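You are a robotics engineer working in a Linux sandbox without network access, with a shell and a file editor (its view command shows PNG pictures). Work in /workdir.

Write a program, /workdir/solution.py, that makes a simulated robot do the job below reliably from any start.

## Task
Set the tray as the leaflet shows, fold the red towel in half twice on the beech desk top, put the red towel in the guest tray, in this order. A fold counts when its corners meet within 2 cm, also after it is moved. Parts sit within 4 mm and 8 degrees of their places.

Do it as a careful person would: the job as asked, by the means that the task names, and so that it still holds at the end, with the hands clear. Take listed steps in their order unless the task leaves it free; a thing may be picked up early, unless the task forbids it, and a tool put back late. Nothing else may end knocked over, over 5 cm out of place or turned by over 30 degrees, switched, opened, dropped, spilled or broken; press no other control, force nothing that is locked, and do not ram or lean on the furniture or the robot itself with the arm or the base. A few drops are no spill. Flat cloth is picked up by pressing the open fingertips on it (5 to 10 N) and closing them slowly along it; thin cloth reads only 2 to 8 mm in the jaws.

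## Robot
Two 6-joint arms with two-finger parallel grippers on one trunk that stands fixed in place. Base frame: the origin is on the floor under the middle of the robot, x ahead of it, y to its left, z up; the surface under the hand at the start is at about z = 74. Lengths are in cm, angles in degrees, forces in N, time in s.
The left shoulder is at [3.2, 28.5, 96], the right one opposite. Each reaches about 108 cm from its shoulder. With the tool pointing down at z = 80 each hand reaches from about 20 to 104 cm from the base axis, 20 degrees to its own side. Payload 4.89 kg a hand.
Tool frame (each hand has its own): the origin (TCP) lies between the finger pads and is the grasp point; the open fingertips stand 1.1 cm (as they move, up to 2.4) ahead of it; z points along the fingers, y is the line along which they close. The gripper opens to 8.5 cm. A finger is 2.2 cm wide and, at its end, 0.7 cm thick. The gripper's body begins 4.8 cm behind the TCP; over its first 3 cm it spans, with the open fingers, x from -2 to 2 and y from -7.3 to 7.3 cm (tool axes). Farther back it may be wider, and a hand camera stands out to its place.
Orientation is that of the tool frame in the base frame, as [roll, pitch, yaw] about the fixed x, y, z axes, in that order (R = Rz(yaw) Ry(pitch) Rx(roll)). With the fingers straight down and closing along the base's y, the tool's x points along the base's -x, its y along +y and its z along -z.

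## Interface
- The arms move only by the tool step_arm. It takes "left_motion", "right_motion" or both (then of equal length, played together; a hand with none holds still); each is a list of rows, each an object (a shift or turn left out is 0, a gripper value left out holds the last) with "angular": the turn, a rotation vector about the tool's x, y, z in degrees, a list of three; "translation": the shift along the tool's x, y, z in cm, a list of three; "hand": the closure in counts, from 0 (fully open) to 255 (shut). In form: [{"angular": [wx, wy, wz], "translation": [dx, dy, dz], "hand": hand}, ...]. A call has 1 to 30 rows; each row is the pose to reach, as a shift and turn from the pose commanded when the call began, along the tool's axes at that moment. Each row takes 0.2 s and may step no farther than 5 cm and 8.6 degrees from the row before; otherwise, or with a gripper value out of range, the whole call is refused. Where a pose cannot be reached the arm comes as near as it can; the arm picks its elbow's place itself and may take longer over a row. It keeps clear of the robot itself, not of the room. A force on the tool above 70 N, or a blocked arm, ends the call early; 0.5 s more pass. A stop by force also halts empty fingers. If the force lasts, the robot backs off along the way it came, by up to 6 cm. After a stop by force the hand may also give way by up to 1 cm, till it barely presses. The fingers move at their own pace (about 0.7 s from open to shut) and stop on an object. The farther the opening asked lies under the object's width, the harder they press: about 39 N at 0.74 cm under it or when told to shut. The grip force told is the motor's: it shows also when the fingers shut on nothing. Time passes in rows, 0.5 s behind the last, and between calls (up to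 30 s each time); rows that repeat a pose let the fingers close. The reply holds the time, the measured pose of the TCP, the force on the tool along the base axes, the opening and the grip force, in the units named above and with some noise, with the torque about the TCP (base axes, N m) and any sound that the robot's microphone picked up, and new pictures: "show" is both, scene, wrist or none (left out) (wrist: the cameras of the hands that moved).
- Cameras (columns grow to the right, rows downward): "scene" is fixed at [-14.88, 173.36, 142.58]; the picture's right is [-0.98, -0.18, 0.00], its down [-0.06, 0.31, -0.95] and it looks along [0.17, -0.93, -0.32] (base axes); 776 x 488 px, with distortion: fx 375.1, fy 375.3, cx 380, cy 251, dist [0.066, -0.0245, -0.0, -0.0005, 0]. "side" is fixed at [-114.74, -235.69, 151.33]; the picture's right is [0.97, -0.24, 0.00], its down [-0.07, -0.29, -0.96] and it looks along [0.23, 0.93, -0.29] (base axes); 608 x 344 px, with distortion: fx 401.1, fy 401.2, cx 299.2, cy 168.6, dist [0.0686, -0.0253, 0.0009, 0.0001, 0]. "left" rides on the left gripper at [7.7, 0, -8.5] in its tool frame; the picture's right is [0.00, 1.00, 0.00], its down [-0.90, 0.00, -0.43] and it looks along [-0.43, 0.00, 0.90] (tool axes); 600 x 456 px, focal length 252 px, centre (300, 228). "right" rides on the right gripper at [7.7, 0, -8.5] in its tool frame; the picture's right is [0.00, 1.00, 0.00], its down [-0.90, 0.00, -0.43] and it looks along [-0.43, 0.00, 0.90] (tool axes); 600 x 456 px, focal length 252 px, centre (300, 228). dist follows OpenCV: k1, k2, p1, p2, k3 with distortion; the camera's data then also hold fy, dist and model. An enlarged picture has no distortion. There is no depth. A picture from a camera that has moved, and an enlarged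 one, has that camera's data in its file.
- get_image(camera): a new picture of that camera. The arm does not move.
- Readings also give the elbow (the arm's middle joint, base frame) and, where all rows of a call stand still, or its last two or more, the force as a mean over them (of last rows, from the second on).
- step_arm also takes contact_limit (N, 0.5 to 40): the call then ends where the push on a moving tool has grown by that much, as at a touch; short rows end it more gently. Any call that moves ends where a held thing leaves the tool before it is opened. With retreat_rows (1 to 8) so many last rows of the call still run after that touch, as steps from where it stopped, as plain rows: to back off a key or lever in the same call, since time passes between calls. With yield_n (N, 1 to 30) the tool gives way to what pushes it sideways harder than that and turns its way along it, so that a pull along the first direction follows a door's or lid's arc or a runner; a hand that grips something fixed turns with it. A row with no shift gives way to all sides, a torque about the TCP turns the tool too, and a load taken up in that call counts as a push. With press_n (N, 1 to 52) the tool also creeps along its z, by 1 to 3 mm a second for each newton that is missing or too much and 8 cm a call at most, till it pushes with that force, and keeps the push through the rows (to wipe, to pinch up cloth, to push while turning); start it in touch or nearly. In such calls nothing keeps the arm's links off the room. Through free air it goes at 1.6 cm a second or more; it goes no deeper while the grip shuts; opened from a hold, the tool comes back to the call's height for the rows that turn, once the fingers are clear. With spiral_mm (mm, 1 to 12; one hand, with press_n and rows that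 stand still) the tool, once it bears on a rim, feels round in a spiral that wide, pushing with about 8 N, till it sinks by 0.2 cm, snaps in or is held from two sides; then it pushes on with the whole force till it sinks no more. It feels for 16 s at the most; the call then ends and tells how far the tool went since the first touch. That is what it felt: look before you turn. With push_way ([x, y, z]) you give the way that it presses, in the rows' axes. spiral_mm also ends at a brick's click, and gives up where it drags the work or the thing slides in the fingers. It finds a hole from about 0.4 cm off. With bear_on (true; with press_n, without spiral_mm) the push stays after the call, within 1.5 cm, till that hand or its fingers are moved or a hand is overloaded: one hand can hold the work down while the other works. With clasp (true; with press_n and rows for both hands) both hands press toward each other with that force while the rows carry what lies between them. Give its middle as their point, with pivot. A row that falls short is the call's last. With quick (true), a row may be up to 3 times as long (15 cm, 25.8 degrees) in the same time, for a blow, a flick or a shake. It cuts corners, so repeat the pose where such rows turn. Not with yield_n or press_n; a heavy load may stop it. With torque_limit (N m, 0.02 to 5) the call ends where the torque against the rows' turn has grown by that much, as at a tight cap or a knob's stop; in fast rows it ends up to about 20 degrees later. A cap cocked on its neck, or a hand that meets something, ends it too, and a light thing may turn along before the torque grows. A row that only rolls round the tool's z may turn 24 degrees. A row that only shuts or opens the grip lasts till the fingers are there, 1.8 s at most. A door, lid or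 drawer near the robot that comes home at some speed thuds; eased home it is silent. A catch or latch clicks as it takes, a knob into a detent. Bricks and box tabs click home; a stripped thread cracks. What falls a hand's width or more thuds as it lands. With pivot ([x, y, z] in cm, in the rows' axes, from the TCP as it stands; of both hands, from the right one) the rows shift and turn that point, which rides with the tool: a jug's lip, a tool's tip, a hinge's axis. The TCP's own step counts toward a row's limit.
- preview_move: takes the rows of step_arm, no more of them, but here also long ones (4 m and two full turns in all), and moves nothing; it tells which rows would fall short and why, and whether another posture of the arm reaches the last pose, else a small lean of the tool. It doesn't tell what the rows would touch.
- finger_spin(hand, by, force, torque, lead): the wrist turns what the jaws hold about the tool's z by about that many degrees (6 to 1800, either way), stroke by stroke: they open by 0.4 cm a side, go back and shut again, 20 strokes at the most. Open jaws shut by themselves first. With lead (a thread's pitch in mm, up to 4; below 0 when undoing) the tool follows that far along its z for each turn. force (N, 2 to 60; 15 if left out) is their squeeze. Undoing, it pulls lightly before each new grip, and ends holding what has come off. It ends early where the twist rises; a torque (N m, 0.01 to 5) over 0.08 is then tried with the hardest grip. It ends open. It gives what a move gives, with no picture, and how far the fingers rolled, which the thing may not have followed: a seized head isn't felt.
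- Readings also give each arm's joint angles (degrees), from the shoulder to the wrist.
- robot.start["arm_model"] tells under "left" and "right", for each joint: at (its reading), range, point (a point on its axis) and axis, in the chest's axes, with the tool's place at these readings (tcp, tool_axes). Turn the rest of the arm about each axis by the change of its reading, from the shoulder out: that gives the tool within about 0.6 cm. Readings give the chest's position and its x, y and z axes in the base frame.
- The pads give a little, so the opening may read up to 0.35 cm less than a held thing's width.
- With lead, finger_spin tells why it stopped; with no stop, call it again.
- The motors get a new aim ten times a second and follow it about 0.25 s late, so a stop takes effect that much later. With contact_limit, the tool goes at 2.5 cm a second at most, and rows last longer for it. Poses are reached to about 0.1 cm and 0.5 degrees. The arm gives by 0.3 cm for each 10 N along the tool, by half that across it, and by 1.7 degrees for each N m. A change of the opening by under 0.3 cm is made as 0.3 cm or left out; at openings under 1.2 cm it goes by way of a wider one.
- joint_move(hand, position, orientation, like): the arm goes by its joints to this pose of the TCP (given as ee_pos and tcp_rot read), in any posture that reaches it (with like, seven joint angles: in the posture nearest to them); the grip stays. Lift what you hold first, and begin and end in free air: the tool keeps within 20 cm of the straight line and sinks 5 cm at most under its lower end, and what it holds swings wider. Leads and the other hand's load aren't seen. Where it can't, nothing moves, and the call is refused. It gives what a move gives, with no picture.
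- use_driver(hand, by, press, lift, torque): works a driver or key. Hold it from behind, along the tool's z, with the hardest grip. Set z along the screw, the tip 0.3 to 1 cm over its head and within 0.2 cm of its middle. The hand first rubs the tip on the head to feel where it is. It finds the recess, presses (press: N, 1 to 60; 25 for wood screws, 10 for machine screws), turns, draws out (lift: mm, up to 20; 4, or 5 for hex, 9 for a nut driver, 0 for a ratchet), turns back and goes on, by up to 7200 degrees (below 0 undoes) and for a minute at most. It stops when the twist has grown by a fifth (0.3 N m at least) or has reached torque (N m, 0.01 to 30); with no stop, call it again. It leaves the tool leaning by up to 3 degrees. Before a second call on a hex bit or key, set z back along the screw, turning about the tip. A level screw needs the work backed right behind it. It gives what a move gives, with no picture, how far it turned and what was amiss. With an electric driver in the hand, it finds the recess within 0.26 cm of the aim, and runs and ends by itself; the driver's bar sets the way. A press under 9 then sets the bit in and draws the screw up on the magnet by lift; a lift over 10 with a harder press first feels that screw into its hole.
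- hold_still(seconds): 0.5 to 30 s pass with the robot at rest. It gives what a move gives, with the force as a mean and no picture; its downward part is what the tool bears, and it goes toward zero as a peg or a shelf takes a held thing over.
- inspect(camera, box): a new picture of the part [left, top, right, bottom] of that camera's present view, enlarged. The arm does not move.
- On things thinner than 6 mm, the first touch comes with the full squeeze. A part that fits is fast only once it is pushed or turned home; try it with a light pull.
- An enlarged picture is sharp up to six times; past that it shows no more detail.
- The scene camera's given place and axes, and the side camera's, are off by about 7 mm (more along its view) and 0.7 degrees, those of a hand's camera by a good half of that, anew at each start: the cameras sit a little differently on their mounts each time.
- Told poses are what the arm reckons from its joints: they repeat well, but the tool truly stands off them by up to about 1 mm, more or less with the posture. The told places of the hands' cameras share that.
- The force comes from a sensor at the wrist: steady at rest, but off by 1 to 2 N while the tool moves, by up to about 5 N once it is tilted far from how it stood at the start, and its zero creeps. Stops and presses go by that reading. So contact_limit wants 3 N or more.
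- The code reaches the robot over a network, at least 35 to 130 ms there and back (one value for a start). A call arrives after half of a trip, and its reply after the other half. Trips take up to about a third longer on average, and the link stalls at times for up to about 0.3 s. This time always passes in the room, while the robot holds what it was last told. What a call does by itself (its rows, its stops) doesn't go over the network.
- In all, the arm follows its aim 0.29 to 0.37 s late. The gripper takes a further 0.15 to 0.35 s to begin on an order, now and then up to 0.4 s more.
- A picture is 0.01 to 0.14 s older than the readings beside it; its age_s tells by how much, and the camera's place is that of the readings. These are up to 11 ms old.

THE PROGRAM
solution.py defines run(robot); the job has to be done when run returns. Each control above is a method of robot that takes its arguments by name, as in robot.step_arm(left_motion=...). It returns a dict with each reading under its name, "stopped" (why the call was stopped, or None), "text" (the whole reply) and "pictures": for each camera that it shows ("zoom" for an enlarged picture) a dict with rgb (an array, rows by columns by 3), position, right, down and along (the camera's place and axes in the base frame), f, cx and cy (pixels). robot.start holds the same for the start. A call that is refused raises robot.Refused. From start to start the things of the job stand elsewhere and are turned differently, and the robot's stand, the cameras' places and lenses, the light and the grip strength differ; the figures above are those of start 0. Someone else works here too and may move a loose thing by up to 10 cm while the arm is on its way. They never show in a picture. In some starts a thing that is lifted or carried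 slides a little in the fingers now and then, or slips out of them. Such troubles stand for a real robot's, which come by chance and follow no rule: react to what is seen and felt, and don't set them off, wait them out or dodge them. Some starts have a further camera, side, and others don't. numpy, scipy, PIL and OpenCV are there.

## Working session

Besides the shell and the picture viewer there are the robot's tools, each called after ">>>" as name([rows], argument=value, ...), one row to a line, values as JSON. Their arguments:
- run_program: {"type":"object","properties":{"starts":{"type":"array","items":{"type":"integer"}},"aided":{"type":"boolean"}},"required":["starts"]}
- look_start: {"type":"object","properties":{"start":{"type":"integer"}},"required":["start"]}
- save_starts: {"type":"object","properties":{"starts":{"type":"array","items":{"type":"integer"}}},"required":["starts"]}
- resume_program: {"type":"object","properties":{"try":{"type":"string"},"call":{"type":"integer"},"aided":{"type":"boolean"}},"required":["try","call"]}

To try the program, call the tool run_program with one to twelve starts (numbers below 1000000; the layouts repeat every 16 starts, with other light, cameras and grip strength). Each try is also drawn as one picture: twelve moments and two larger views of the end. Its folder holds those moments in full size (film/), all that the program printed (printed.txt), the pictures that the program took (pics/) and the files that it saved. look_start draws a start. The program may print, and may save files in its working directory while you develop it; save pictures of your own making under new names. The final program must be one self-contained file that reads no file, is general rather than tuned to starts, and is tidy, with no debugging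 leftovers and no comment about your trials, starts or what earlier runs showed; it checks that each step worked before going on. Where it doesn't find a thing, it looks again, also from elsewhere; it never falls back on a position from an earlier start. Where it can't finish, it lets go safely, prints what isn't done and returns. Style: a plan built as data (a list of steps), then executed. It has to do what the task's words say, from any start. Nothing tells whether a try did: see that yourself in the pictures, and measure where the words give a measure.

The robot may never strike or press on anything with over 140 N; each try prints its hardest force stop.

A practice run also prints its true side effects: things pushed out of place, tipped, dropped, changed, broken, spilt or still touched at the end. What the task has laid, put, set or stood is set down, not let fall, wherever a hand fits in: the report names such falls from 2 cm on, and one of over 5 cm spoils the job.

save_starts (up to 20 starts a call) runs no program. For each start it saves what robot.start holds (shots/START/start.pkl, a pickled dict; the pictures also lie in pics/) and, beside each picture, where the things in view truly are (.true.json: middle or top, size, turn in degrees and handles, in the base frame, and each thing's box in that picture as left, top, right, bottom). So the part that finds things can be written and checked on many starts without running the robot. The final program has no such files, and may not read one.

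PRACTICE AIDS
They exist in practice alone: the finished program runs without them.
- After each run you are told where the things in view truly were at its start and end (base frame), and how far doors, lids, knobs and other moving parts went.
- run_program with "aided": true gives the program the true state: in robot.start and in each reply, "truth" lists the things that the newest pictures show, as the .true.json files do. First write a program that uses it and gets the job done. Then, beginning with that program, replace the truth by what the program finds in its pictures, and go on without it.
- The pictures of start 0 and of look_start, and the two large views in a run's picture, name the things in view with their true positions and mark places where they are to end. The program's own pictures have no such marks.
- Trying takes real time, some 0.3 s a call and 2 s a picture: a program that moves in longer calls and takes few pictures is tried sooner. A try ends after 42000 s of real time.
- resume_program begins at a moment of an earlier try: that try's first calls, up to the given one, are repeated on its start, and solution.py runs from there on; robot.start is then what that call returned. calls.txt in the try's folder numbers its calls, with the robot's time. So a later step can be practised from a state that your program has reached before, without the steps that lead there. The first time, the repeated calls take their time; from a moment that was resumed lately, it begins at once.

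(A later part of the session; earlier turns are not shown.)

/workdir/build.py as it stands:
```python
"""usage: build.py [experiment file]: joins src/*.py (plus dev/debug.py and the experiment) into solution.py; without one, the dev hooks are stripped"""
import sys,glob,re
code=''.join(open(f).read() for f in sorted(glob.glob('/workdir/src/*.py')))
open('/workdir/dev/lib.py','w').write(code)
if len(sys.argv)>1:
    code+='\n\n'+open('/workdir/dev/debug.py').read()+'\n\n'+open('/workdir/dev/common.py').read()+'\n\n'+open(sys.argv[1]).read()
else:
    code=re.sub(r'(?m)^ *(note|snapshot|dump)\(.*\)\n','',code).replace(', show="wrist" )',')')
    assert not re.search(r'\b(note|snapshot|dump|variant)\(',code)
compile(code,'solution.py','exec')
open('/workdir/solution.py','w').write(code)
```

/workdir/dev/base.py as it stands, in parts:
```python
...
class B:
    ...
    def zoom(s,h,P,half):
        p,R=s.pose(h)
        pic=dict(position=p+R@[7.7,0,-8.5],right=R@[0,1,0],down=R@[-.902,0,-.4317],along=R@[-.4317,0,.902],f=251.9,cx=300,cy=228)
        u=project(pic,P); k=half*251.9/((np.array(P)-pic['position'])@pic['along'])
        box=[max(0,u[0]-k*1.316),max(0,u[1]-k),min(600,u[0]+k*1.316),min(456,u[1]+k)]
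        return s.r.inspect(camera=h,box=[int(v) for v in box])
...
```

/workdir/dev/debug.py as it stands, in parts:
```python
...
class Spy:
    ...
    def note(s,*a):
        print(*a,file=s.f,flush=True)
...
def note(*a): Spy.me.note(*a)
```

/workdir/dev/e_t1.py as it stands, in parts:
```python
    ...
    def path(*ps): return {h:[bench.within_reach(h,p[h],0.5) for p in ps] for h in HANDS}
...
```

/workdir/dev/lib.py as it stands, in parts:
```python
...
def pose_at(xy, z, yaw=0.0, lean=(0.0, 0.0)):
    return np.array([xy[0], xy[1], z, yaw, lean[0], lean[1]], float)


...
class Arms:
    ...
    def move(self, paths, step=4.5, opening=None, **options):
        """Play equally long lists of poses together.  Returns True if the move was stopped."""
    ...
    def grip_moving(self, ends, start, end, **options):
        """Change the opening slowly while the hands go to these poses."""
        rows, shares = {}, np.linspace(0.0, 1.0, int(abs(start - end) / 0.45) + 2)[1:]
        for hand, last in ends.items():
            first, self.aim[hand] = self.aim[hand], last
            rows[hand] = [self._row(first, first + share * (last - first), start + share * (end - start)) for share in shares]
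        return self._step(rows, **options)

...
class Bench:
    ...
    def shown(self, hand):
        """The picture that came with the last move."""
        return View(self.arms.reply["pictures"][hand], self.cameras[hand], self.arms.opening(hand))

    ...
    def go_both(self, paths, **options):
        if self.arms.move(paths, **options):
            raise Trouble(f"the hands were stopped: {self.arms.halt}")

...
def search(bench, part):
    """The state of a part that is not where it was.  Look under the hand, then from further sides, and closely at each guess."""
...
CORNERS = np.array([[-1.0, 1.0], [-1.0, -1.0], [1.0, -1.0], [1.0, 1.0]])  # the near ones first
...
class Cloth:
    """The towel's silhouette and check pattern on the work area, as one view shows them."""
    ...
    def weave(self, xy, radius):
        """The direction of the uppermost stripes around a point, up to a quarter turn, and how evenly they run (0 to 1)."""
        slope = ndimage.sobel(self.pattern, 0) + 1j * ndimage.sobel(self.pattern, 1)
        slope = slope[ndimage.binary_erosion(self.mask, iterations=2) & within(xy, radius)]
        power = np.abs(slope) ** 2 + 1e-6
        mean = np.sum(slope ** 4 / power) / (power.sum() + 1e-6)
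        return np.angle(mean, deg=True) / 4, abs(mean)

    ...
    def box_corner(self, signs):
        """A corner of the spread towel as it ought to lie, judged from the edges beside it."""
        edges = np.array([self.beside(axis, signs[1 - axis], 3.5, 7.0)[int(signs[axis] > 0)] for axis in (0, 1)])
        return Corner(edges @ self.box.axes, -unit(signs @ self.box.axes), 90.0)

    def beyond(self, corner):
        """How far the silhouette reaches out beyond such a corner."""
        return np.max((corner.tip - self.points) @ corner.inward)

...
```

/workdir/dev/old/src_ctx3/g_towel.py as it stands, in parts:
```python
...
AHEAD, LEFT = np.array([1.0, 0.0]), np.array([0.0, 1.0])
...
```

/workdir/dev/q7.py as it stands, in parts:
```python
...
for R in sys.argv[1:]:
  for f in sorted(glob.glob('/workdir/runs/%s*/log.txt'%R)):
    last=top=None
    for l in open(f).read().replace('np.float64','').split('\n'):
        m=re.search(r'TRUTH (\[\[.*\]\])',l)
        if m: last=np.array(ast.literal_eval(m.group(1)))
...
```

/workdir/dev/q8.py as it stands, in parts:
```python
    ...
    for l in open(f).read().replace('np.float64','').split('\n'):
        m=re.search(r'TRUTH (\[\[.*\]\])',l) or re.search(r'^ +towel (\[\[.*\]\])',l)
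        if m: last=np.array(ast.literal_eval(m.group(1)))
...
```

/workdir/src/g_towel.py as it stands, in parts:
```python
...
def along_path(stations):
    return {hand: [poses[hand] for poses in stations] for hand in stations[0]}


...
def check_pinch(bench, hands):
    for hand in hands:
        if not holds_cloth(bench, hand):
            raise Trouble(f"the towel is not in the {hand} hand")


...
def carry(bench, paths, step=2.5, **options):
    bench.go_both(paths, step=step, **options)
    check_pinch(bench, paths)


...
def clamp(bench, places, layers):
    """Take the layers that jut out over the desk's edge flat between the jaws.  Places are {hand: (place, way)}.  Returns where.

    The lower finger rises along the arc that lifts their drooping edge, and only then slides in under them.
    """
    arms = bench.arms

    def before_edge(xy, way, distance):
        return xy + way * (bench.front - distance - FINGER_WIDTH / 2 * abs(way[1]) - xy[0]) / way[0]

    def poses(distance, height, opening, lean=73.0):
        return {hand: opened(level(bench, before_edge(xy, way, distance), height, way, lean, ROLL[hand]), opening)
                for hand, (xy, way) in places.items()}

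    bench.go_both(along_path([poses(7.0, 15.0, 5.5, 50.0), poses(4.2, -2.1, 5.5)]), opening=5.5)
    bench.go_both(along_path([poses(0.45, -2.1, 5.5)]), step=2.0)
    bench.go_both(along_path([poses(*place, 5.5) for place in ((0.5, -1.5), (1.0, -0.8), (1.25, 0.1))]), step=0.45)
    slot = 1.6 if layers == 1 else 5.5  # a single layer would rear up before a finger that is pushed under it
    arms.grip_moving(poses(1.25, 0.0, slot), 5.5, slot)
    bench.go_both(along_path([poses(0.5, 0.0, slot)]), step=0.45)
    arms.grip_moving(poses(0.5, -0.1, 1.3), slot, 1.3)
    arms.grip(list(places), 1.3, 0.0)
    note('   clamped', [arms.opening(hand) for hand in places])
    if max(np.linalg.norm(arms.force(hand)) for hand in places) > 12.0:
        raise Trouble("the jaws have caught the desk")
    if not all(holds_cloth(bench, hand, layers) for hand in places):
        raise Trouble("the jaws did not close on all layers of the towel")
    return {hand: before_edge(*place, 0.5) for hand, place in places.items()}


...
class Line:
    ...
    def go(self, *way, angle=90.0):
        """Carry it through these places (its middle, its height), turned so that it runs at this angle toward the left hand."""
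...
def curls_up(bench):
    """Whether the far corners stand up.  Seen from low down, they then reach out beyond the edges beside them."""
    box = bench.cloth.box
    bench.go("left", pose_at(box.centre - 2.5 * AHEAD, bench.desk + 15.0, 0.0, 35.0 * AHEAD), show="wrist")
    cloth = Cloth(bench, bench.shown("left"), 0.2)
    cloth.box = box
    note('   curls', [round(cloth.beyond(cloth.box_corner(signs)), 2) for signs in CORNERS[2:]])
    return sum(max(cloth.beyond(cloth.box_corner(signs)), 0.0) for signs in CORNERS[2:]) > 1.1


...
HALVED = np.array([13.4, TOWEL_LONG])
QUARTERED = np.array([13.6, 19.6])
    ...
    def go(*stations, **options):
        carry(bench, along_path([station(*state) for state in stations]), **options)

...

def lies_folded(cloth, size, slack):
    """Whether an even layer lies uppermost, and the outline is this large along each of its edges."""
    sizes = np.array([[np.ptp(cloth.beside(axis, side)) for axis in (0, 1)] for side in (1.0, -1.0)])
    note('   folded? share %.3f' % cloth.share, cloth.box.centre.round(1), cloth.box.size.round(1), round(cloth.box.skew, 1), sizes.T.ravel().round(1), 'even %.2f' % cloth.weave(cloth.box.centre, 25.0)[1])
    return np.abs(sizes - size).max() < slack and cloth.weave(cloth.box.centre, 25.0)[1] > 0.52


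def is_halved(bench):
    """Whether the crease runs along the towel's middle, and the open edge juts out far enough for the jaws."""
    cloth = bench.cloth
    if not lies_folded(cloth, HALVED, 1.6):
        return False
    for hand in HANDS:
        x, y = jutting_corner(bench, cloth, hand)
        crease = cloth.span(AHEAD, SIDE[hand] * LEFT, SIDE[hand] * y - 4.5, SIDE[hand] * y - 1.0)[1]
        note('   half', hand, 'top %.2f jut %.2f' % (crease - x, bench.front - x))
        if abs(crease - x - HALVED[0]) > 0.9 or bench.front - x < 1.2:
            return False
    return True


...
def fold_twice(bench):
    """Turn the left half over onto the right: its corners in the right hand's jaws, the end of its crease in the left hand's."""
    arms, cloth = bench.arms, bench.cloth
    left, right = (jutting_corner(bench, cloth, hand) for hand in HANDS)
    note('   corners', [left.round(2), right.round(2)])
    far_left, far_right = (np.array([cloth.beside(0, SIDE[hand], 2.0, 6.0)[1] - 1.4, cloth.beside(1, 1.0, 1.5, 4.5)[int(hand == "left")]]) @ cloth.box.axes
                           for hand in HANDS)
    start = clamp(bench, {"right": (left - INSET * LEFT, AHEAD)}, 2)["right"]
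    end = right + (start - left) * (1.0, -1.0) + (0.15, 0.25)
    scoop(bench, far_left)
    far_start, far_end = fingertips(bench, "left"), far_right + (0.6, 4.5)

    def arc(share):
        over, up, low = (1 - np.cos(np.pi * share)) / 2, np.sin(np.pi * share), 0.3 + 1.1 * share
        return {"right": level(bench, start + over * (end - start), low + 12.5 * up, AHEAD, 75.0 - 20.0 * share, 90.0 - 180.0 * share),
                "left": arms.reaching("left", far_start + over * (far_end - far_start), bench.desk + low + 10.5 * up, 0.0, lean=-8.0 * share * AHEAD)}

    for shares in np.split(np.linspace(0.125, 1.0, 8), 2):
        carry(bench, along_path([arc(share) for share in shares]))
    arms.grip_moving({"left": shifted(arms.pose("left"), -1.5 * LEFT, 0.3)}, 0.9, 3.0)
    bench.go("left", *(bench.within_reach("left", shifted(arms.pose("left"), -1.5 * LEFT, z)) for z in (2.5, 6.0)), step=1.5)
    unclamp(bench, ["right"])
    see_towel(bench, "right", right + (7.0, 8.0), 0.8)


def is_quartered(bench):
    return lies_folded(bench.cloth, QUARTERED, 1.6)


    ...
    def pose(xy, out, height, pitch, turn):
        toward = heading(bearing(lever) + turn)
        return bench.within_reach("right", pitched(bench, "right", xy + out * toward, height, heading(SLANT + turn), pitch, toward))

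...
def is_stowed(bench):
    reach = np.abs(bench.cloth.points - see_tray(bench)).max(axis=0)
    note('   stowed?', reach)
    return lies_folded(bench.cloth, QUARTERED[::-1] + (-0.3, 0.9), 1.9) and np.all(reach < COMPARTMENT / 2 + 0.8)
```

```bash
cd /workdir && sed -n 340,384p runs/064_start195/log.txt | cut -c1-200; ls runs/064_start195/pics | head -90 | tr '\n' ' '; cat dev/debug.py | head -60
```

```text
STEP fold it in half again
   corners [array([55.61, 30.25]), array([55.82, -9.  ])]
#208 1410s step_arm t=531.6 | r21 [52.15, 28.66, 75.17] [-107.3, -0.1, -90.1] F[-0.6, 0.3, -5.6] o5.51 g0 show=wrist
#209 1412s step_arm t=533.0 | r3 [55.81, 28.63, 75.21] [-107.2, -0.1, -90.1] F[-7.4, -3.3, -4.4] o5.59 g2 show=wrist
#210 1417s step_arm t=535.1 | r7 [55.14, 28.65, 77.26] [-106.9, 0.0, -90.1] F[0.4, 0.4, -5.8] o5.51 g0 show=wrist
      towel [[55.5, -9.0, 74.2], [55.8, -9.0, 74.3], [55.8, 30.3, 74.7], [54.8, 30.3, 74.6]] 0.52 75.5
#211 1419s step_arm t=536.1 | r1 [55.18, 28.66, 77.19] [-106.9, 0.0, -90.1] F[0.1, -0.1, -5.6] o5.51 g0 
#212 1423s step_arm t=537.4 | r3 [55.8, 28.61, 77.26] [-107.0, 0.0, -90.0] F[-3.2, 0.8, -4.9] o5.55 g1 show=wrist
      towel [[55.5, -9.0, 74.2], [55.8, -9.0, 74.3], [55.9, 30.4, 74.9], [54.9, 30.3, 74.7]] 0.52 75.5
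#213 1430s step_arm t=540.1 | r10 [54.73, 28.64, 75.36] [-107.0, 0.0, -89.9] F[-5.2, -1.1, -1.7] o1.33 g0 
#214 1435s step_arm t=541.9 | r2 [54.67, 28.62, 75.25] [-107.1, 0.0, -90.0] F[-7.7, -1.7, -4.1] o0.22 g30 show=wrist
      towel [[55.5, -9.0, 74.1], [55.8, -9.0, 74.3], [55.8, 30.3, 74.9], [55.0, 30.3, 75.1]] 0.52 75.5
   clamped [0.22]
#215 1445s step_arm t=544.8 | l11 [67.39, 29.29, 77.19] [-177.0, 0.1, 180.0] F[0.0, 0.5, 1.9] o4.03 g0 show=wrist
      towel [[55.5, -9.0, 74.0], [55.8, -9.0, 74.2], [55.8, 30.3, 74.9], [55.0, 30.3, 75.1]] 0.52 75.4
   touch left [67.3 29.2] changed 0.01
#216 1450s step_arm t=546.4 | l4 [67.31, 29.26, 76.78] [-177.0, 0.1, 180.0] F[0.5, 0.0, 1.5] o4.03 g0 press_n=7.0
#217 1455s step_arm t=547.9 | l4 [67.3, 29.26, 76.35] [-177.0, 0.1, 180.0] F[0.0, 0.2, 2.7] o4.03 g0 press_n=7.0
#218 1461s step_arm t=549.4 | l4 [67.3, 29.25, 76.34] [-177.2, 0.1, -179.9] F[-0.3, -0.3, 6.6] o4.03 g0 press_n=7.0
#219 1469s step_arm t=551.5 | l7 [67.34, 28.0, 76.54] [-176.8, 0.2, -180.0] F[-0.7, 2.2, 6.1] o1.18 g1 press_n=7.0
#220 1493s step_arm t=557.4 | l2 [67.34, 27.86, 76.54] [-176.7, 0.0, 180.0] F[-1.7, 0.3, 6.0] o0.48 g7 press_n=7.0
   scooped 0.48
#221 1509s step_arm t=561.0 | l14 [67.99, 11.57, 87.98] [179.6, -4.0, 180.0] F[-3.3, -0.1, 1.1] o0.48 g7 | r14 [55.18, 10.7, 88.31] [179.9, 65.1, 179.7] F[2.5, 0.9, -5.1] o0.22 g30 show=wrist
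      towel [[55.7, -8.8, 74.1], [56.1, -8.7, 74.3], [56.9, 10.6, 89.2], [56.3, 10.7, 89.8]] 0.31 89.8
#222 1529s step_arm t=565.1 | l14 [68.42, -4.73, 77.86] [-179.8, -8.3, -179.9] F[-10.2, -3.6, 1.2] o0.41 g30 | r14 [55.72, -7.09, 76.9] [124.4, -0.3, 90.1] F[10.3, 5.5, -2.9] o0.30 g30 show=wrist
      towel [[55.8, -8.8, 74.1], [56.1, -8.8, 74.3], [56.7, -8.5, 76.2], [56.6, -8.9, 76.4]] 0.24 77.6
#223 1537s step_arm t=566.9 | l5 [68.86, -5.95, 78.2] [179.9, -7.9, 179.9] F[-0.5, 0.5, 0.9] o3.00 g0 
#224 1544s step_arm t=568.8 | l6 [68.79, -7.48, 84.27] [-180.0, -7.9, 179.9] F[-0.4, 0.1, 0.3] o3.00 g0 
#225 1549s step_arm t=570.7 | r6 [56.59, -7.18, 78.1] [125.0, 0.1, 89.9] F[-1.0, 0.9, -3.8] o3.55 g0 
#226 1553s step_arm t=573.6 | r11 [50.58, -7.18, 89.12] [125.0, 0.1, 89.9] F[-0.1, 0.6, -5.0] o3.55 g0 show=wrist
      towel [[55.4, -8.8, 74.1], [55.7, -8.8, 74.3], [55.8, -8.9, 74.7], [55.6, -9.4, 75.1]] 0.25 76.8
#227 1556s step_arm t=577.6 | l16 [61.94, 42.0, 102.16] [179.9, -0.1, 179.9] F[0.1, 0.4, 1.3] o8.51 g0 | r16 [62.9, -1.02, 112.02] [179.8, -0.2, -179.8] F[-0.7, 0.0, 0.6] o8.51 g0 show=wrist
#228 1557s inspect camera=right box=[217, 84, 382, 209]
   TRUTH [[55.4,-8.8,74.1],[55.7,-8.8,74.3],[55.8,-8.9,74.7],[55.6,-9.4,75.1]] sides 0.4 0.7 / 1.2 0.4 diag 0.7 1.0 all 1.18
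   folded? share 0.237 [61.9  0.2] [13.8 18.5] -1.1 [14.2 13.5 17.8 18.5] even 0.53
SETBACK the towel does not lie as it should
#229 1558s step_arm t=578.7 | r1 [62.91, -1.02, 112.01] [179.8, -0.1, -179.8] F[-0.3, 0.3, 0.6] o8.51 g0 
#230 1560s step_arm t=582.4 | r15 [62.0, -41.96, 102.02] [179.8, -0.1, -179.8] F[-0.4, 0.6, -0.1] o8.51 g0 
#231 1561s step_arm t=583.3 | l1 [61.96, 41.97, 102.19] [179.8, -0.1, 179.9] F[0.1, 0.3, 1.1] o8.51 g0 
#232 1562s step_arm t=584.8 | l4 [62.06, 41.98, 102.14] [179.8, -0.1, 179.9] F[-0.3, 0.5, 2.0] o8.51 g0 
#233 1564s step_arm t=587.7 | l11 [62.04, 42.02, 102.1] [179.8, -0.1, 179.9] F[0.0, 0.4, 1.8] o8.51 g0 | r11 [61.97, 0.2, 111.95] [-179.8, -0.1, -179.9] F[-0.6, -0.3, -0.8] o8.51 g0 show=wrist
#234 1565s inspect camera=right box=[212, 90, 375, 214]
   TRUTH [[55.4,-8.8,74.1],[55.7,-8.8,74.3],[55.8,-8.9,74.7],[55.6,-9.4,75.1]] sides 0.4 0.7 / 1.2 0.4 diag 0.7 1.0 all 1.18
   folded? share 0.239 [62.   0.2] [13.9 18.5] -1.2 [14.3 13.8 17.8 18.5] even 0.52
   flat? share 0.24 [13.9 18.5]
000_left.json 000_left.png 000_right.json 000_right.png 000_scene.json 000_scene.png 000_side.json 000_side.png 001_left.json 001_left.png 001_right.json 001_right.png 008_right.json 008_right.png 009_right.json 009_right.png 011_right.json 011_right.png 014_left.json 014_left.png 015_left.json 015_left.png 018_right.json 018_right.png 021_right.json 021_right.png 025_right.json 025_right.png 026_right.json 026_right.png 030_right.json 030_right.png 032_right.json 032_right.png 034_right.json 034_right.png 038_right.json 038_right.png 040_right.json 040_right.png 045_right.json 045_right.png 046_right.json 046_right.png 049_right.json 049_right.png 053_right.json 053_right.png 055_right.json 055_right.png 059_right.json 059_right.png 060_right.json 060_right.png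 063_right.json 063_right.png 067_right.json 067_right.png 068_right.json 068_right.png 072_right.json 072_right.png 073_left.json 073_left.png 073_right.json 073_right.png 074_zoom.json 074_zoom.png 075_left.json 075_left.png 085_right.json 085_right.png 086_zoom.json 086_zoom.png 087_right.json 087_right.png 099_left.json 099_left.png 099_right.json 099_right.png 101_zoom.json 101_zoom.png 102_left.json 102_left.png 102_right.json 102_right.png 115_left.json 115_left.png 115_right.json 115_right.png import time, pickle, os, sys
def truth(r):
    t=r.get('truth') or []
    if isinstance(t,dict): t=t.get('things',t)
    return {(x['name']+('_top' if 'top' in x else '')):x for x in t}
class Spy:
    """Logs every call to log.txt and keeps every reply that has pictures."""
    def __init__(s,robot):
        s.robot=robot; s.start=robot.start; s.Refused=robot.Refused; s.n=0; s.t0=time.time(); s.f=open('log.txt','a'); s.truth=truth(robot.start)
        Spy.me=s
    def note(s,*a):
        print(*a,file=s.f,flush=True)
    def __getattr__(s,name):
        def call(**k):
            if name=='step_arm' and 'show' not in k and getattr(s,'watch',True):
                f=sys._getframe(1); names=[]
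                while f: names.append(f.f_code.co_name); f=f.f_back
                if {'fold_once','fold_twice','stow_towel'}&set(names) and {'carry','unclamp','clamp'}&set(names) and 'grip_moving' not in names: k['show']='wrist'
            r=getattr(s.robot,name)(**k); s.n+=1
            line='#%d %.0fs %s'%(s.n,time.time()-s.t0,name)
            if 't' in r: line+=' t=%.1f'%r['t']
            for h in HANDS:
                if h+'_motion' in k and h+'_ee_pos' in r:
                    line+=' | %s%d %s %s F%s o%.2f g%.0f'%(h[0],len(k[h+'_motion']),r[h+'_ee_pos'],r[h+'_tcp_rot'],r[h+'_force'],r[h+'_opening'],r[h+'_grasp_force'])
            line+=' '+' '.join('%s=%s'%(a,b) for a,b in k.items() if 'motion' not in a)
            if r.get('stopped'): line+=' STOP '+r['stopped'][:70]
            extra=[l for l in r['text'].split('\n') if not l.startswith(('t:','left_','right_','chest','left joints','right joints','stopped')) and ' times; ' not in l and l.strip()]
            if extra: line+=' TEXT '+' / '.join(extra)[:300]
            s.note(line)
            if r.get('pictures'):
                pickle.dump(r,open('reply_%03d.pkl'%s.n,'wb'))
                T=truth(r); s.truth.update(T)
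                t=T.get('red towel')
                if t and (t['own_corners']!=getattr(s,'was',None)):
                    s.was=t['own_corners']; s.note('      towel',t['own_corners'],t['lies_open'],t['top_z'])
            return r
        return call
def note(*a): Spy.me.note(*a)
```

```bash
cd /workdir && ls runs/064_start195/pics | grep zoom.png | tr '\n' ' '; python - <<'E'
import cv2,glob,numpy as np,os
fs=sorted(glob.glob('/workdir/runs/064_start195/pics/*zoom.png'))
import json
sel=[f for f in fs if 200<=int(os.path.basename(f)[:3])<=420]
print(sel)
ims=[cv2.resize(cv2.imread(f),(400,304)) for f in sel][:16]
for i,f in zip(ims,sel): cv2.putText(i,os.path.basename(f)[:3],(3,14),0,0.5,(0,255,255),1)
while len(ims)%4: ims.append(ims[0]*0)
cv2.imwrite('/workdir/view/a.png',np.vstack([np.hstack(ims[i:i+4]) for i in range(0,len(ims),4)]))
E
```

```text
074_zoom.png 086_zoom.png 101_zoom.png 116_zoom.png 132_zoom.png 142_zoom.png 156_zoom.png 172_zoom.png 195_zoom.png 219_zoom.png 229_zoom.png 248_zoom.png 271_zoom.png 277_zoom.png 279_zoom.png 291_zoom.png 302_zoom.png 315_zoom.png 325_zoom.png 337_zoom.png 351_zoom.png 373_zoom.png 383_zoom.png 402_zoom.png 424_zoom.png 438_zoom.png 445_zoom.png 447_zoom.png 449_zoom.png 452_zoom.png 463_zoom.png 473_zoom.png 477_zoom.png 488_zoom.png 500_zoom.png 510_zoom.png 523_zoom.png 534_zoom.png 546_zoom.png 561_zoom.png 575_zoom.png 596_zoom.png 604_zoom.png 623_zoom.png 644_zoom.png 646_zoom.png 658_zoom.png 667_zoom.png 681_zoom.png 692_zoom.png 706_zoom.png 721_zoom.png 741_zoom.png 746_zoom.png 755_zoom.png 770_zoom.png 772_zoom.png 782_zoom.png 796_zoom.png 810_zoom.png 831_zoom.png 836_zoom.png 845_zoom.png 863_zoom.png 885_zoom.png 899_zoom.png 905_zoom.png ['/workdir/runs/064_start195/pics/219_zoom.png', '/workdir/runs/064_start195/pics/229_zoom.png',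 '/workdir/runs/064_start195/pics/248_zoom.png', '/workdir/runs/064_start195/pics/271_zoom.png', '/workdir/runs/064_start195/pics/277_zoom.png', '/workdir/runs/064_start195/pics/279_zoom.png', '/workdir/runs/064_start195/pics/291_zoom.png', '/workdir/runs/064_start195/pics/302_zoom.png', '/workdir/runs/064_start195/pics/315_zoom.png', '/workdir/runs/064_start195/pics/325_zoom.png', '/workdir/runs/064_start195/pics/337_zoom.png', '/workdir/runs/064_start195/pics/351_zoom.png', '/workdir/runs/064_start195/pics/373_zoom.png', '/workdir/runs/064_start195/pics/383_zoom.png', '/workdir/runs/064_start195/pics/402_zoom.png']
```

View /workdir/view/a.png

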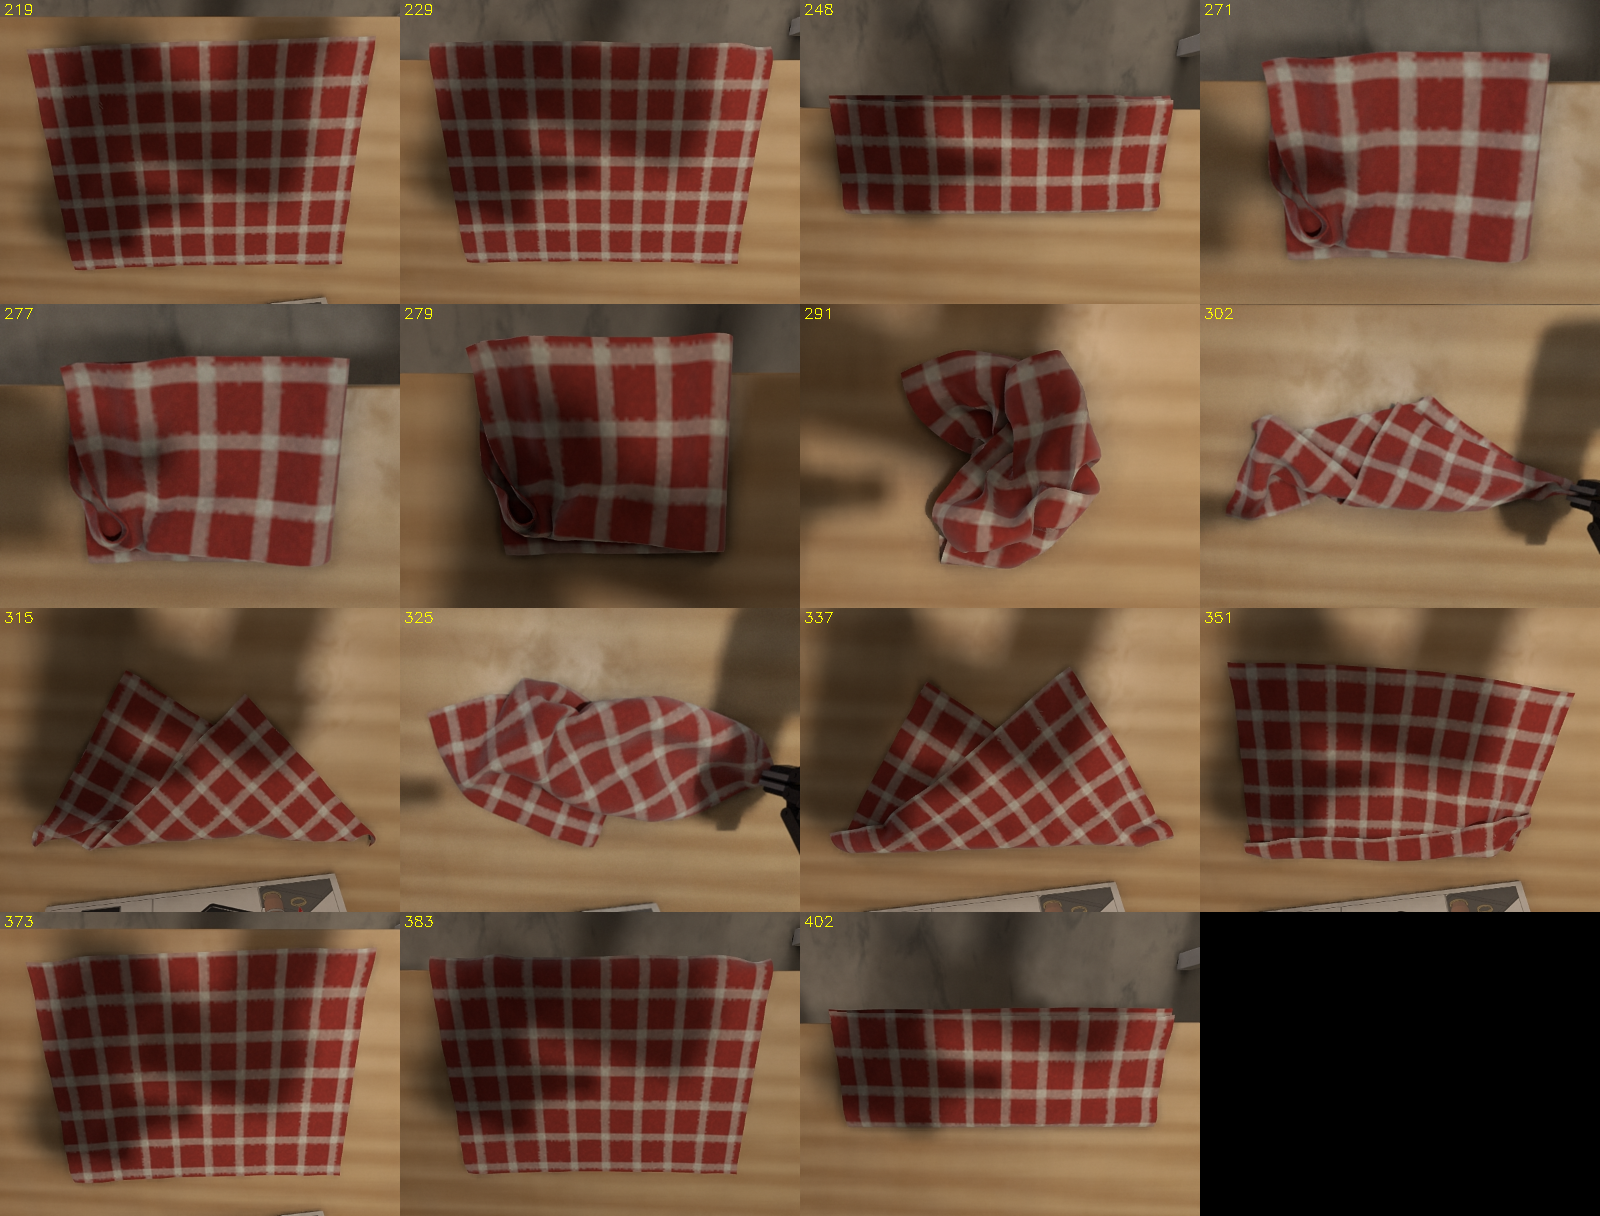

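```bash
cd /workdir && cat > dev/q9.py <<'E'
"""q9.py RUN..: outline measures after fold 2 and after stowing, with the true corner spread"""
import re,ast,glob,sys,numpy as np
rows={'F2':[], 'ST':[]}
for R in sys.argv[1:]:
  for f in sorted(glob.glob('/workdir/runs/%s*/log.txt'%R)):
    last=None; step=''; sc=''
    for l in open(f).read().replace('np.float64','').split('\n'):
        m=re.search(r'TRUTH (\[\[.*\]\])',l)
        if m: last=np.array(ast.literal_eval(m.group(1)))
        if l.startswith('STEP'): step=l[5:].strip()
        if l.startswith('SETBACK'): step=''
        if 'scooped' in l: sc=l.split()[-1]
        m=re.search(r'folded\? share (\S+) \[.*?\] \[(.*?)\] (\S+) \[(.*?)\] even (\S+)',l)
        if m and last is not None and (step.endswith('again') or step.startswith('lay it')):
            d=np.linalg.norm(last[:,None]-last[None],axis=-1).max(); d2=np.linalg.norm((last[:,None]-last[None])[...,:2],axis=-1).max()
            rows['F2' if step.endswith('again') else 'ST'].append((float(m.group(5)),f.split('/')[-2],m.group(1),np.array(m.group(4).split(),float),m.group(3),d,d2,sc))
for k,v in rows.items():
    print(k,len(v),np.median([r[3] for r in v],axis=0),np.std([r[3] for r in v],axis=0).round(2))
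    med=np.median([r[3] for r in v],axis=0)
    for r in sorted(v,key=lambda r:r[0]):
        if r[0]<0.56 or np.abs(r[3]-med).max()>0.9 or r[6]>1.5 or k=='ST' and r[5]>1.7: print('  even %.2f %s share %s %s skew %s d %.2f xy %.2f scoop %s'%r)
E
python dev/q9.py 060 061 063 064
```

```text
F2 59 [13.8 13.5 19.2 19.1] [0.25 0.39 0.39 0.32]
  even 0.53 064_start195 share 0.237 [14.2 13.5 17.8 18.5] skew -1.1 d 1.18 xy 0.63 scoop 0.48
  even 0.54 064_start195 share 0.239 [14.  13.3 18.3 18.4] skew -1.5 d 1.41 xy 1.22 scoop 1.0
  even 0.59 060_start140 share 0.256 [14.  14.8 18.4 19.2] skew 2.3 d 3.24 xy 1.92 scoop 0.39
  even 0.59 061_start151 share 0.263 [14.  14.3 19.4 20.3] skew -5.1 d 2.22 xy 1.30 scoop 0.45
  even 0.59 061_start158 share 0.236 [14.  14.3 17.7 18.3] skew -4.0 d 2.92 xy 1.10 scoop 0.68
  even 0.60 060_start143 share 0.247 [13.6 14.5 19.2 18.8] skew -6.3 d 2.20 xy 2.08 scoop 0.4
  even 0.62 060_start140 share 0.242 [13.6 13.2 19.2 18.8] skew 1.3 d 3.11 xy 1.82 scoop 0.47
  even 0.63 060_start143 share 0.249 [14.  13.5 19.5 19. ] skew 1.7 d 3.19 xy 2.95 scoop 0.99
  even 0.63 064_start189 share 0.248 [14.2 13.3 18.9 18.4] skew 0.8 d 2.86 xy 1.70 scoop 0.44
  even 0.63 064_start195 share 0.255 [14.3 14.  19.2 18.7] skew 4.7 d 3.74 xy 2.69 scoop 1.07
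  even 0.64 063_start179 share 0.253 [14.  14.5 19.5 18.8] skew -1.5 d 1.28 xy 1.04 scoop 0.48
ST 52 [19.9  18.95 14.4  14.35] [0.3  0.8  0.3  0.58]
  even 0.40 060_start140 share 0.263 [20.  17.1 14.4 15.1] skew 2.6 d 2.62 xy 2.15 scoop 0.39
  even 0.44 064_start195 share 0.245 [18.7 17.5 14.8 13.6] skew 0.3 d 1.85 xy 1.80 scoop 1.0
  even 0.53 064_start191 share 0.256 [19.8 18.3 14.7 14.5] skew -1.8 d 1.58 xy 1.50 scoop 0.76
  even 0.54 061_start156 share 0.263 [20.2 18.2 14.8 14.8] skew 0.0 d 1.20 xy 1.13 scoop 1.09
  even 0.54 064_start197 share 0.267 [20.1 20.  14.1 14.4] skew 6.6 d 1.41 xy 1.40 scoop 0.69
  even 0.55 060_start137 share 0.261 [19.5 18.5 14.8 14.7] skew 2.3 d 1.23 xy 0.81 scoop 0.36
  even 0.56 063_start181 share 0.282 [20.2 20.  14.7 14.8] skew 0.7 d 1.85 xy 1.17 scoop 0.64
  even 0.56 064_start204 share 0.261 [19.8 18.7 14.4 14.1] skew -4.1 d 1.57 xy 1.57 scoop 0.96
  even 0.57 060_start147 share 0.256 [20.  17.8 14.6 14.3] skew -2.4 d 2.84 xy 2.01 scoop 0.44
  even 0.57 063_start175 share 0.249 [19.8 17.9 14.2 14.5] skew -0.3 d 1.19 xy 1.03 scoop 0.6
  even 0.57 064_start189 share 0.255 [19.8 17.7 14.3 15.1] skew 2.7 d 2.58 xy 2.16 scoop 0.44
  even 0.57 064_start195 share 0.252 [19.1 16.2 15.2 14.6] skew -6.7 d 3.21 xy 3.20 scoop 1.07
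  even 0.58 060_start146 share 0.249 [19.8 17.9 14.1 13.9] skew 2.1 d 1.19 xy 0.67 scoop 0.55
  even 0.59 060_start140 share 0.266 [20.  19.5 14.2 15. ] skew 3.1 d 2.20 xy 1.27 scoop 0.47
  even 0.59 061_start155 share 0.282 [20.3 20.  14.7 15.5] skew -2.5 d 1.40 xy 1.36 scoop 0.45
  even 0.59 061_start157 share 0.249 [20.  18.3 14.  13.3] skew 2.9 d 1.56 xy 1.10 scoop 0.72
  even 0.59 064_start187 share 0.278 [20.2 20.3 14.7 15. ] skew 1.8 d 0.79 xy 0.51 scoop 1.08
  even 0.60 060_start143 share 0.263 [20.  18.4 14.7 14.6] skew 2.5 d 3.54 xy 3.52 scoop 0.99
  even 0.60 060_start145 share 0.268 [19.8 19.3 14.2 15.8] skew -1.7 d 1.03 xy 0.91 scoop 0.38
  even 0.60 061_start151 share 0.286 [20.8 20.  14.8 15.5] skew 1.7 d 1.24 xy 1.22 scoop 0.45
  even 0.60 063_start174 share 0.271 [20.2 19.9 14.6 14.1] skew 3.7 d 0.72 xy 0.72 scoop 0.45
  even 0.61 061_start148 share 0.272 [19.8 19.5 14.2 15.8] skew -1.2 d 1.17 xy 1.00 scoop 0.46
  even 0.61 061_start154 share 0.270 [20.  19.  14.5 15. ] skew 1.6 d 2.15 xy 1.04 scoop 0.69
  even 0.61 063_start176 share 0.251 [19.7 18.  14.2 13.9] skew 2.1 d 1.10 xy 0.85 scoop 0.59
  even 0.62 060_start144 share 0.260 [19.6 18.7 14.5 13.9] skew 3.4 d 2.07 xy 1.03 scoop 0.68
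```

```bash
cd /workdir && cat > dev/q10.py <<'E'
"""q10.py RUN..: pull between the hands at the end of the second fold's arc"""
import re,ast,glob,sys,numpy as np
for R in sys.argv[1:]:
  for f in sorted(glob.glob('/workdir/runs/%s*/log.txt'%R)):
    L=open(f).read().replace('np.float64','').split('\n')
    for i,l in enumerate(L):
        if 'scooped' in l and float(l.split()[-1])>0.34:
            both=[m for m in L[i+1:i+7] if '| l' in m and '| r' in m][:2]
            out=[re.findall(r'F(\[.*?\]) o(\S+)',m) for m in both]
            fo=[m for m in L[i+1:i+16] if 'folded?' in m]
            print(f.split('/')[-2][-8:],l.split()[-1],' '.join('%s o%s'%o[0] for o in out),'STOP' if any('STOP' in m for m in both) else '',re.findall(r'(\[[^\]]*\]) even',fo[0]) if fo else '')
E
python dev/q10.py 061 063 064
```

```text
start148 0.46 [-4.8, 0.1, -0.7] o0.42 [-4.6, -0.6, -0.9] o0.42  ['[13.5 14.2 19.  19.1]']
start149 0.68 [-4.6, 0.0, 0.3] o0.65 [-10.2, -4.0, -0.7] o0.72  ['[13.5 13.  19.3 19.1]']
start150 0.64 [-4.2, 0.4, -0.8] o0.36 [-4.5, -0.8, 1.6] o0.40  ['[13.7 13.5 19.3 19.4]']
start151 0.45 [-2.1, 0.4, 0.8] o0.24 [-8.4, -2.3, 0.2] o0.24  ['[14.  14.3 19.4 20.3]']
start152 0.65 [-3.3, -0.1, 0.5] o0.59 [-10.1, -3.6, 0.4] o0.59  ['[14.  13.5 19.4 19.4]']
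start153 0.69 [-8.2, 0.5, 0.1] o0.69 [-15.6, -4.3, -2.2] o0.76  ['[13.5 13.7 19.2 18.8]']
start154 0.69 [-2.9, -0.1, -0.1] o0.64 [-6.6, -2.2, -0.1] o0.64  ['[14.  13.5 19.8 19.5]']
start155 0.45 [-1.9, 0.4, 0.7] o0.16 [-12.2, -5.2, -1.1] o0.19  ['[13.5 14.  19.2 19.1]']
start156 1.09 [-3.8, -0.5, -0.3] o1.09 [-11.4, -4.3, -1.7] o0.43  ['[14.  13.9 19.3 19.7]']
start157 0.72 [-9.4, -1.0, 0.5] o0.72 [-15.2, -5.5, -0.8] o0.76  ['[13.5 13.5 19.1 19.1]']
start158 0.68 [-5.3, 0.3, -0.4] o0.68 [-6.4, -1.3, -0.6] o0.29  ['[14.  14.3 17.7 18.3]']
start158 0.73 [-7.3, 0.3, -0.1] o0.68 [-15.0, -4.2, -2.2] o0.83  ['[14.  14.  19.5 19.1]']
start159 0.44 [-6.4, 0.3, -0.2] o0.44 [-17.5, -5.2, -2.9] o0.48  ['[13.5 13.5 19.2 18.9]']
start172 0.44 [-6.4, 0.5, -0.9] o0.44 [-11.9, -3.8, -0.8] o0.44  ['[14.3 13.8 19.3 18.9]']
start173 0.76 [-5.9, -0.7, 0.7] o0.48 [-9.9, -4.5, 1.1] o0.48  ['[14.2 13.9 19.4 19.1]']
start174 0.45 [-1.9, -0.2, 0.8] o0.21 [-4.2, -2.4, 1.8] o0.21  ['[14.  13.7 19.2 19.3]']
start175 0.6 [-4.2, -0.8, 0.2] o0.60 [-9.6, -4.5, -1.0] o0.60  ['[13.7 13.1 19.3 19. ]']
start176 0.59 [-6.8, -0.8, 0.5] o0.59 [-20.6, -7.4, -2.2] o0.64  ['[13.7 13.5 19.4 19.1]']
start177 0.47 [-7.2, 0.5, -0.5] o0.47 [-18.2, -5.6, -1.8] o0.51  ['[13.5 13.5 19.2 19.1]']
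start178 0.61 [-7.0, -0.5, 0.4] o0.61 [-17.2, -6.6, -0.5] o0.68  ['[13.6 13.7 19.6 19.3]']
start179 0.35   ['[13.  13.5 38.5 38.5]']
start179 0.35   
start179 0.48 [-1.7, -0.6, -0.1] o0.26 [-9.3, -3.9, -0.1] o0.26  ['[14.  14.5 19.5 18.8]']
start180 1.15 [-2.0, -0.1, 0.3] o1.15 [-9.4, -3.6, -0.6] o1.15  ['[13.5 13.6 19.3 18.8]']
start181 0.64 [-8.1, -0.3, -0.4] o0.64 [-17.7, -6.4, -2.1] o0.68  ['[14.  13.8 19.2 19.4]']
start182 0.89 [-5.8, -0.7, 0.9] o0.37 [-13.9, -6.0, 0.0] o0.37  ['[14.2 13.8 19.3 19.2]']
start183 0.47 [-7.3, -0.7, 0.3] o0.47 [-17.3, -6.7, -1.4] o0.57  ['[13.8 13.3 19.  19. ]']
start184 0.65 [-2.9, 0.4, 0.0] o0.65 [-12.2, -5.8, -1.6] o0.65  ['[13.8 13.  19.1 19.4]']
start185 0.67 [-4.6, 0.0, -0.5] o0.67 [-13.9, -4.3, -2.2] o0.67  ['[13.5 13.3 19.3 19.1]']
start186 1.11 [-2.8, 0.4, 0.5] o1.08 [-9.6, -3.6, -0.2] o0.65  ['[13.8 13.9 19.3 19.1]']
start187 1.08 [-5.6, -0.6, 1.2] o0.41 [-12.1, -5.0, -0.4] o0.43  ['[14.  13.7 18.8 19.3]']
start188 0.39 [-1.5, 1.6, 0.1] o0.31 [-4.8, -0.6, 0.8] o0.39  ['[14.  14.1 19.3 19.2]']
start189 0.44 [-2.0, 0.5, -0.8] o0.40 [-7.5, -1.8, -0.2] o0.40  ['[14.2 13.3 18.9 18.4]']
start190 1.12 [-3.5, 0.7, 0.4] o1.12 [-14.9, -5.0, -1.7] o1.12  ['[14.  13.9 19.  19.3]']
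start191 0.43 [-7.9, -0.9, 0.8] o0.43 [0.1, -0.6, 0.3] o0.00 STOP ['[14.  13.8 19.  19.2]']
start191 1.12 [-3.6, -0.7, -0.3] o1.12 [-16.2, -7.8, -3.7] o1.12  ['[13.6 13.5 19.3 19.3]']
start191 0.76 [-2.2, -0.2, -0.6] o0.72 [-15.5, -6.9, -1.4] o0.79  ['[13.8 14.  18.8 19.2]']
start195 0.48 [-3.3, -0.1, 1.1] o0.48 [-10.2, -3.6, 1.2] o0.41  ['[14.2 13.5 17.8 18.5]']
start195 1.0 [-1.4, 0.1, 1.3] o1.00 [-12.3, -4.2, -0.9] o1.04  ['[14.  13.3 18.3 18.4]']
start195 0.41 [-4.6, 0.3, 1.2] o0.37 [-1.5, -0.5, 1.2] o0.00  
start195 1.07 [-1.3, 0.2, 1.3] o1.07 [-5.8, -2.6, 0.1] o1.07  ['[14.3 14.  19.2 18.7]']
start197 0.69 [-3.7, -0.3, -0.4] o0.21 [-5.7, -2.0, 0.5] o0.21  ['[13.8 13.3 18.8 19. ]']
start198 0.45 [-6.3, 0.4, 0.1] o0.45 [-15.9, -6.3, -1.8] o0.45  ['[14.  13.5 19.2 18.9]']
start204 0.96 [-3.3, 0.3, 0.2] o0.91 [-15.5, -5.0, -1.6] o0.96  ['[13.6 13.9 19.5 19. ]']
```

```bash
cd /workdir && cat > dev/q11.py <<'E'
"""q11.py RUN..: corner offsets (from the lower right corner's neighbour Rt) after fold 2 and at the end"""
import re,ast,glob,sys,numpy as np
F=[];E=[]
for R in sys.argv[1:]:
  for f in sorted(glob.glob('/workdir/runs/%s*/log.txt'%R)):
    last=idx=None; step=''; K=('Rb','Rt','Lt','Lb')
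    for l in open(f).read().replace('np.float64','').split('\n'):
        m=re.search(r'TRUTH (\[\[.*\]\])',l) or re.search(r'^ +towel (\[\[.*\]\])',l)
        if m: last=np.array(ast.literal_eval(m.group(1)))
        if l.startswith('SETBACK'): step=''
        if l.startswith('STEP'):
            step=l[5:].strip()
            if step=='fold it in half':
                c=last.mean(0); idx={('R' if last[j,1]<c[1] else 'L')+('b' if last[j,0]>c[0] else 't'):j for j in range(4)}
                if len(idx)<4: idx=None
        if 'folded?' in l and idx and (step.endswith('again') or step.startswith('lay it')):
            C=np.array([last[idx[k]] for k in K])
            if np.ptp(C,axis=0).max()<5: (F if step.endswith('again') else E).append(C-C[1])
for n,A in (('F2',F),('END',E)):
    A=np.array(A); print(n,len(A))
    for i,k in enumerate(('Rb','Rt','Lt','Lb')):
        if i!=1: print('  ',k,'median',np.median(A[:,i],0).round(2),'sd',A[:,i].std(0).round(2))
E
python dev/q11.py 061 063 064
```

```text
F2 40
   Rb median [-0.05 -0.05 -0.5 ] sd [0.38 0.28 0.45]
   Lt median [-0.3   0.1   0.35] sd [0.36 0.49 0.39]
   Lb median [-0.6 -0.1  0.8] sd [0.52 0.4  0.51]
END 37
   Rb median [ 0.   0.3 -0.2] sd [0.26 0.48 0.22]
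   Lt median [0.3 0.2 0.1] sd [0.55 0.35 0.16]
   Lb median [0.4 0.5 0.4] sd [0.45 0.51 0.37]
```

```bash
cd /workdir && cp -r src dev/old/src_064 2>/dev/null; python - <<'E'
p='/workdir/src/g_towel.py'
s=open(p).read()
def rep(a,b):
    global s
    assert s.count(a)==1,(a,s.count(a))
    s=s.replace(a,b)
rep('''    """Whether the far corners stand up.  Seen from low down, they then reach out beyond the edges beside them."""
    box = bench.cloth.box
    bench.go("left", pose_at(box.centre - 2.5 * AHEAD, bench.desk + 15.0, 0.0, 35.0 * AHEAD), show="wrist")
    cloth = Cloth(bench, bench.shown("left"), 0.2)
    cloth.box = box
    note('   curls', [round(cloth.beyond(cloth.box_corner(signs)), 2) for signs in CORNERS[2:]])
    return sum(max(cloth.beyond(cloth.box_corner(signs)), 0.0) for signs in CORNERS[2:]) > 1.1
''','''    """Whether the far corners stand up.  Seen from low down, they then reach out farther than seen from above."""
    above = bench.cloth
    bench.go("left", pose_at(above.box.centre - 2.5 * AHEAD, bench.desk + 15.0, 0.0, 35.0 * AHEAD), show="wrist")
    low = Cloth(bench, bench.shown("left"), 0.2)
    low.box = above.box
    rises = [low.beyond(low.box_corner(signs)) - above.beyond(above.box_corner(signs)) for signs in CORNERS[2:]]
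    note('   curls', [round(low.beyond(low.box_corner(signs)), 2) for signs in CORNERS[2:]])
    return np.linalg.norm(np.maximum(rises, 0.0)) > 0.85
''')
rep('''    bench.go_both(along_path([poses(*place, 5.5) for place in ((0.5, -1.5), (1.0, -0.8), (1.25, 0.1))]), step=0.45)
    slot = 1.6 if layers == 1 else 5.5  # a single layer would rear up before a finger that is pushed under it
    arms.grip_moving(poses(1.25, 0.0, slot), 5.5, slot)
''','''    out = 0.95 if layers == 4 else 1.25
    bench.go_both(along_path([poses(*place, 5.5) for place in ((0.5, -1.5), (0.8 * out, -0.8), (out, 0.1))]), step=0.45)
    slot = 1.6 if layers == 1 else 5.5  # a single layer would rear up before a finger that is pushed under it
    arms.grip_moving(poses(out, 0.0, slot), 5.5, slot)
''')
rep('''def lies_folded(cloth, size, slack):''','''def lies_folded(cloth, size, slack, evenness):''')
rep('''cloth.weave(cloth.box.centre, 25.0)[1] > 0.52''','''cloth.weave(cloth.box.centre, 25.0)[1] > evenness''')
rep('''lies_folded(cloth, HALVED, 1.6)''','''lies_folded(cloth, HALVED, 1.6, 0.52)''')
rep('''lies_folded(bench.cloth, QUARTERED, 1.6)''','''lies_folded(bench.cloth, QUARTERED - (0.0, 0.4), 2.0, 0.47)''')
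rep('''lies_folded(bench.cloth, QUARTERED[::-1] + (-0.3, 0.9), 1.9)''','''lies_folded(bench.cloth, QUARTERED[::-1] + (-0.3, 0.9), 2.2, 0.42)''')
rep('''(1.0, -1.0) + (0.15, 0.25)''','''(1.0, -1.0) + (0.4, 0.25)''')
rep('''far_right + (0.6, 4.5)''','''far_right + (0.45, 4.5)''')
rep('''        carry(bench, along_path([arc(share) for share in shares]))
''','''        way = [arc(share) for share in shares]
        stopped = arms.move(along_path(way), step=2.5)
        check_pinch(bench, ["right"])
        if stopped:  # the end of the crease has slipped out; the corners still go to their place
            bench.go_both(along_path([poses for poses in way[:-1] if poses["right"][1] < arms.pose("right")[1]] + way[-1:]), step=2.5)
''')
open(p,'w').write(s)
E
python build.py dev/e_all.py && python dev/mock.py 57.3 -45 1 | tail -5
```

```text
lay it in the tray True 244
[-1.  1.] [-0.47  0.47 -0.74]
[-1. -1.] [-0.47 -0.47 -0.74]
[ 1. -1.] [ 0.47 -0.47 -0.74]
[1. 1.] [ 0.47  0.47 -0.74]
```

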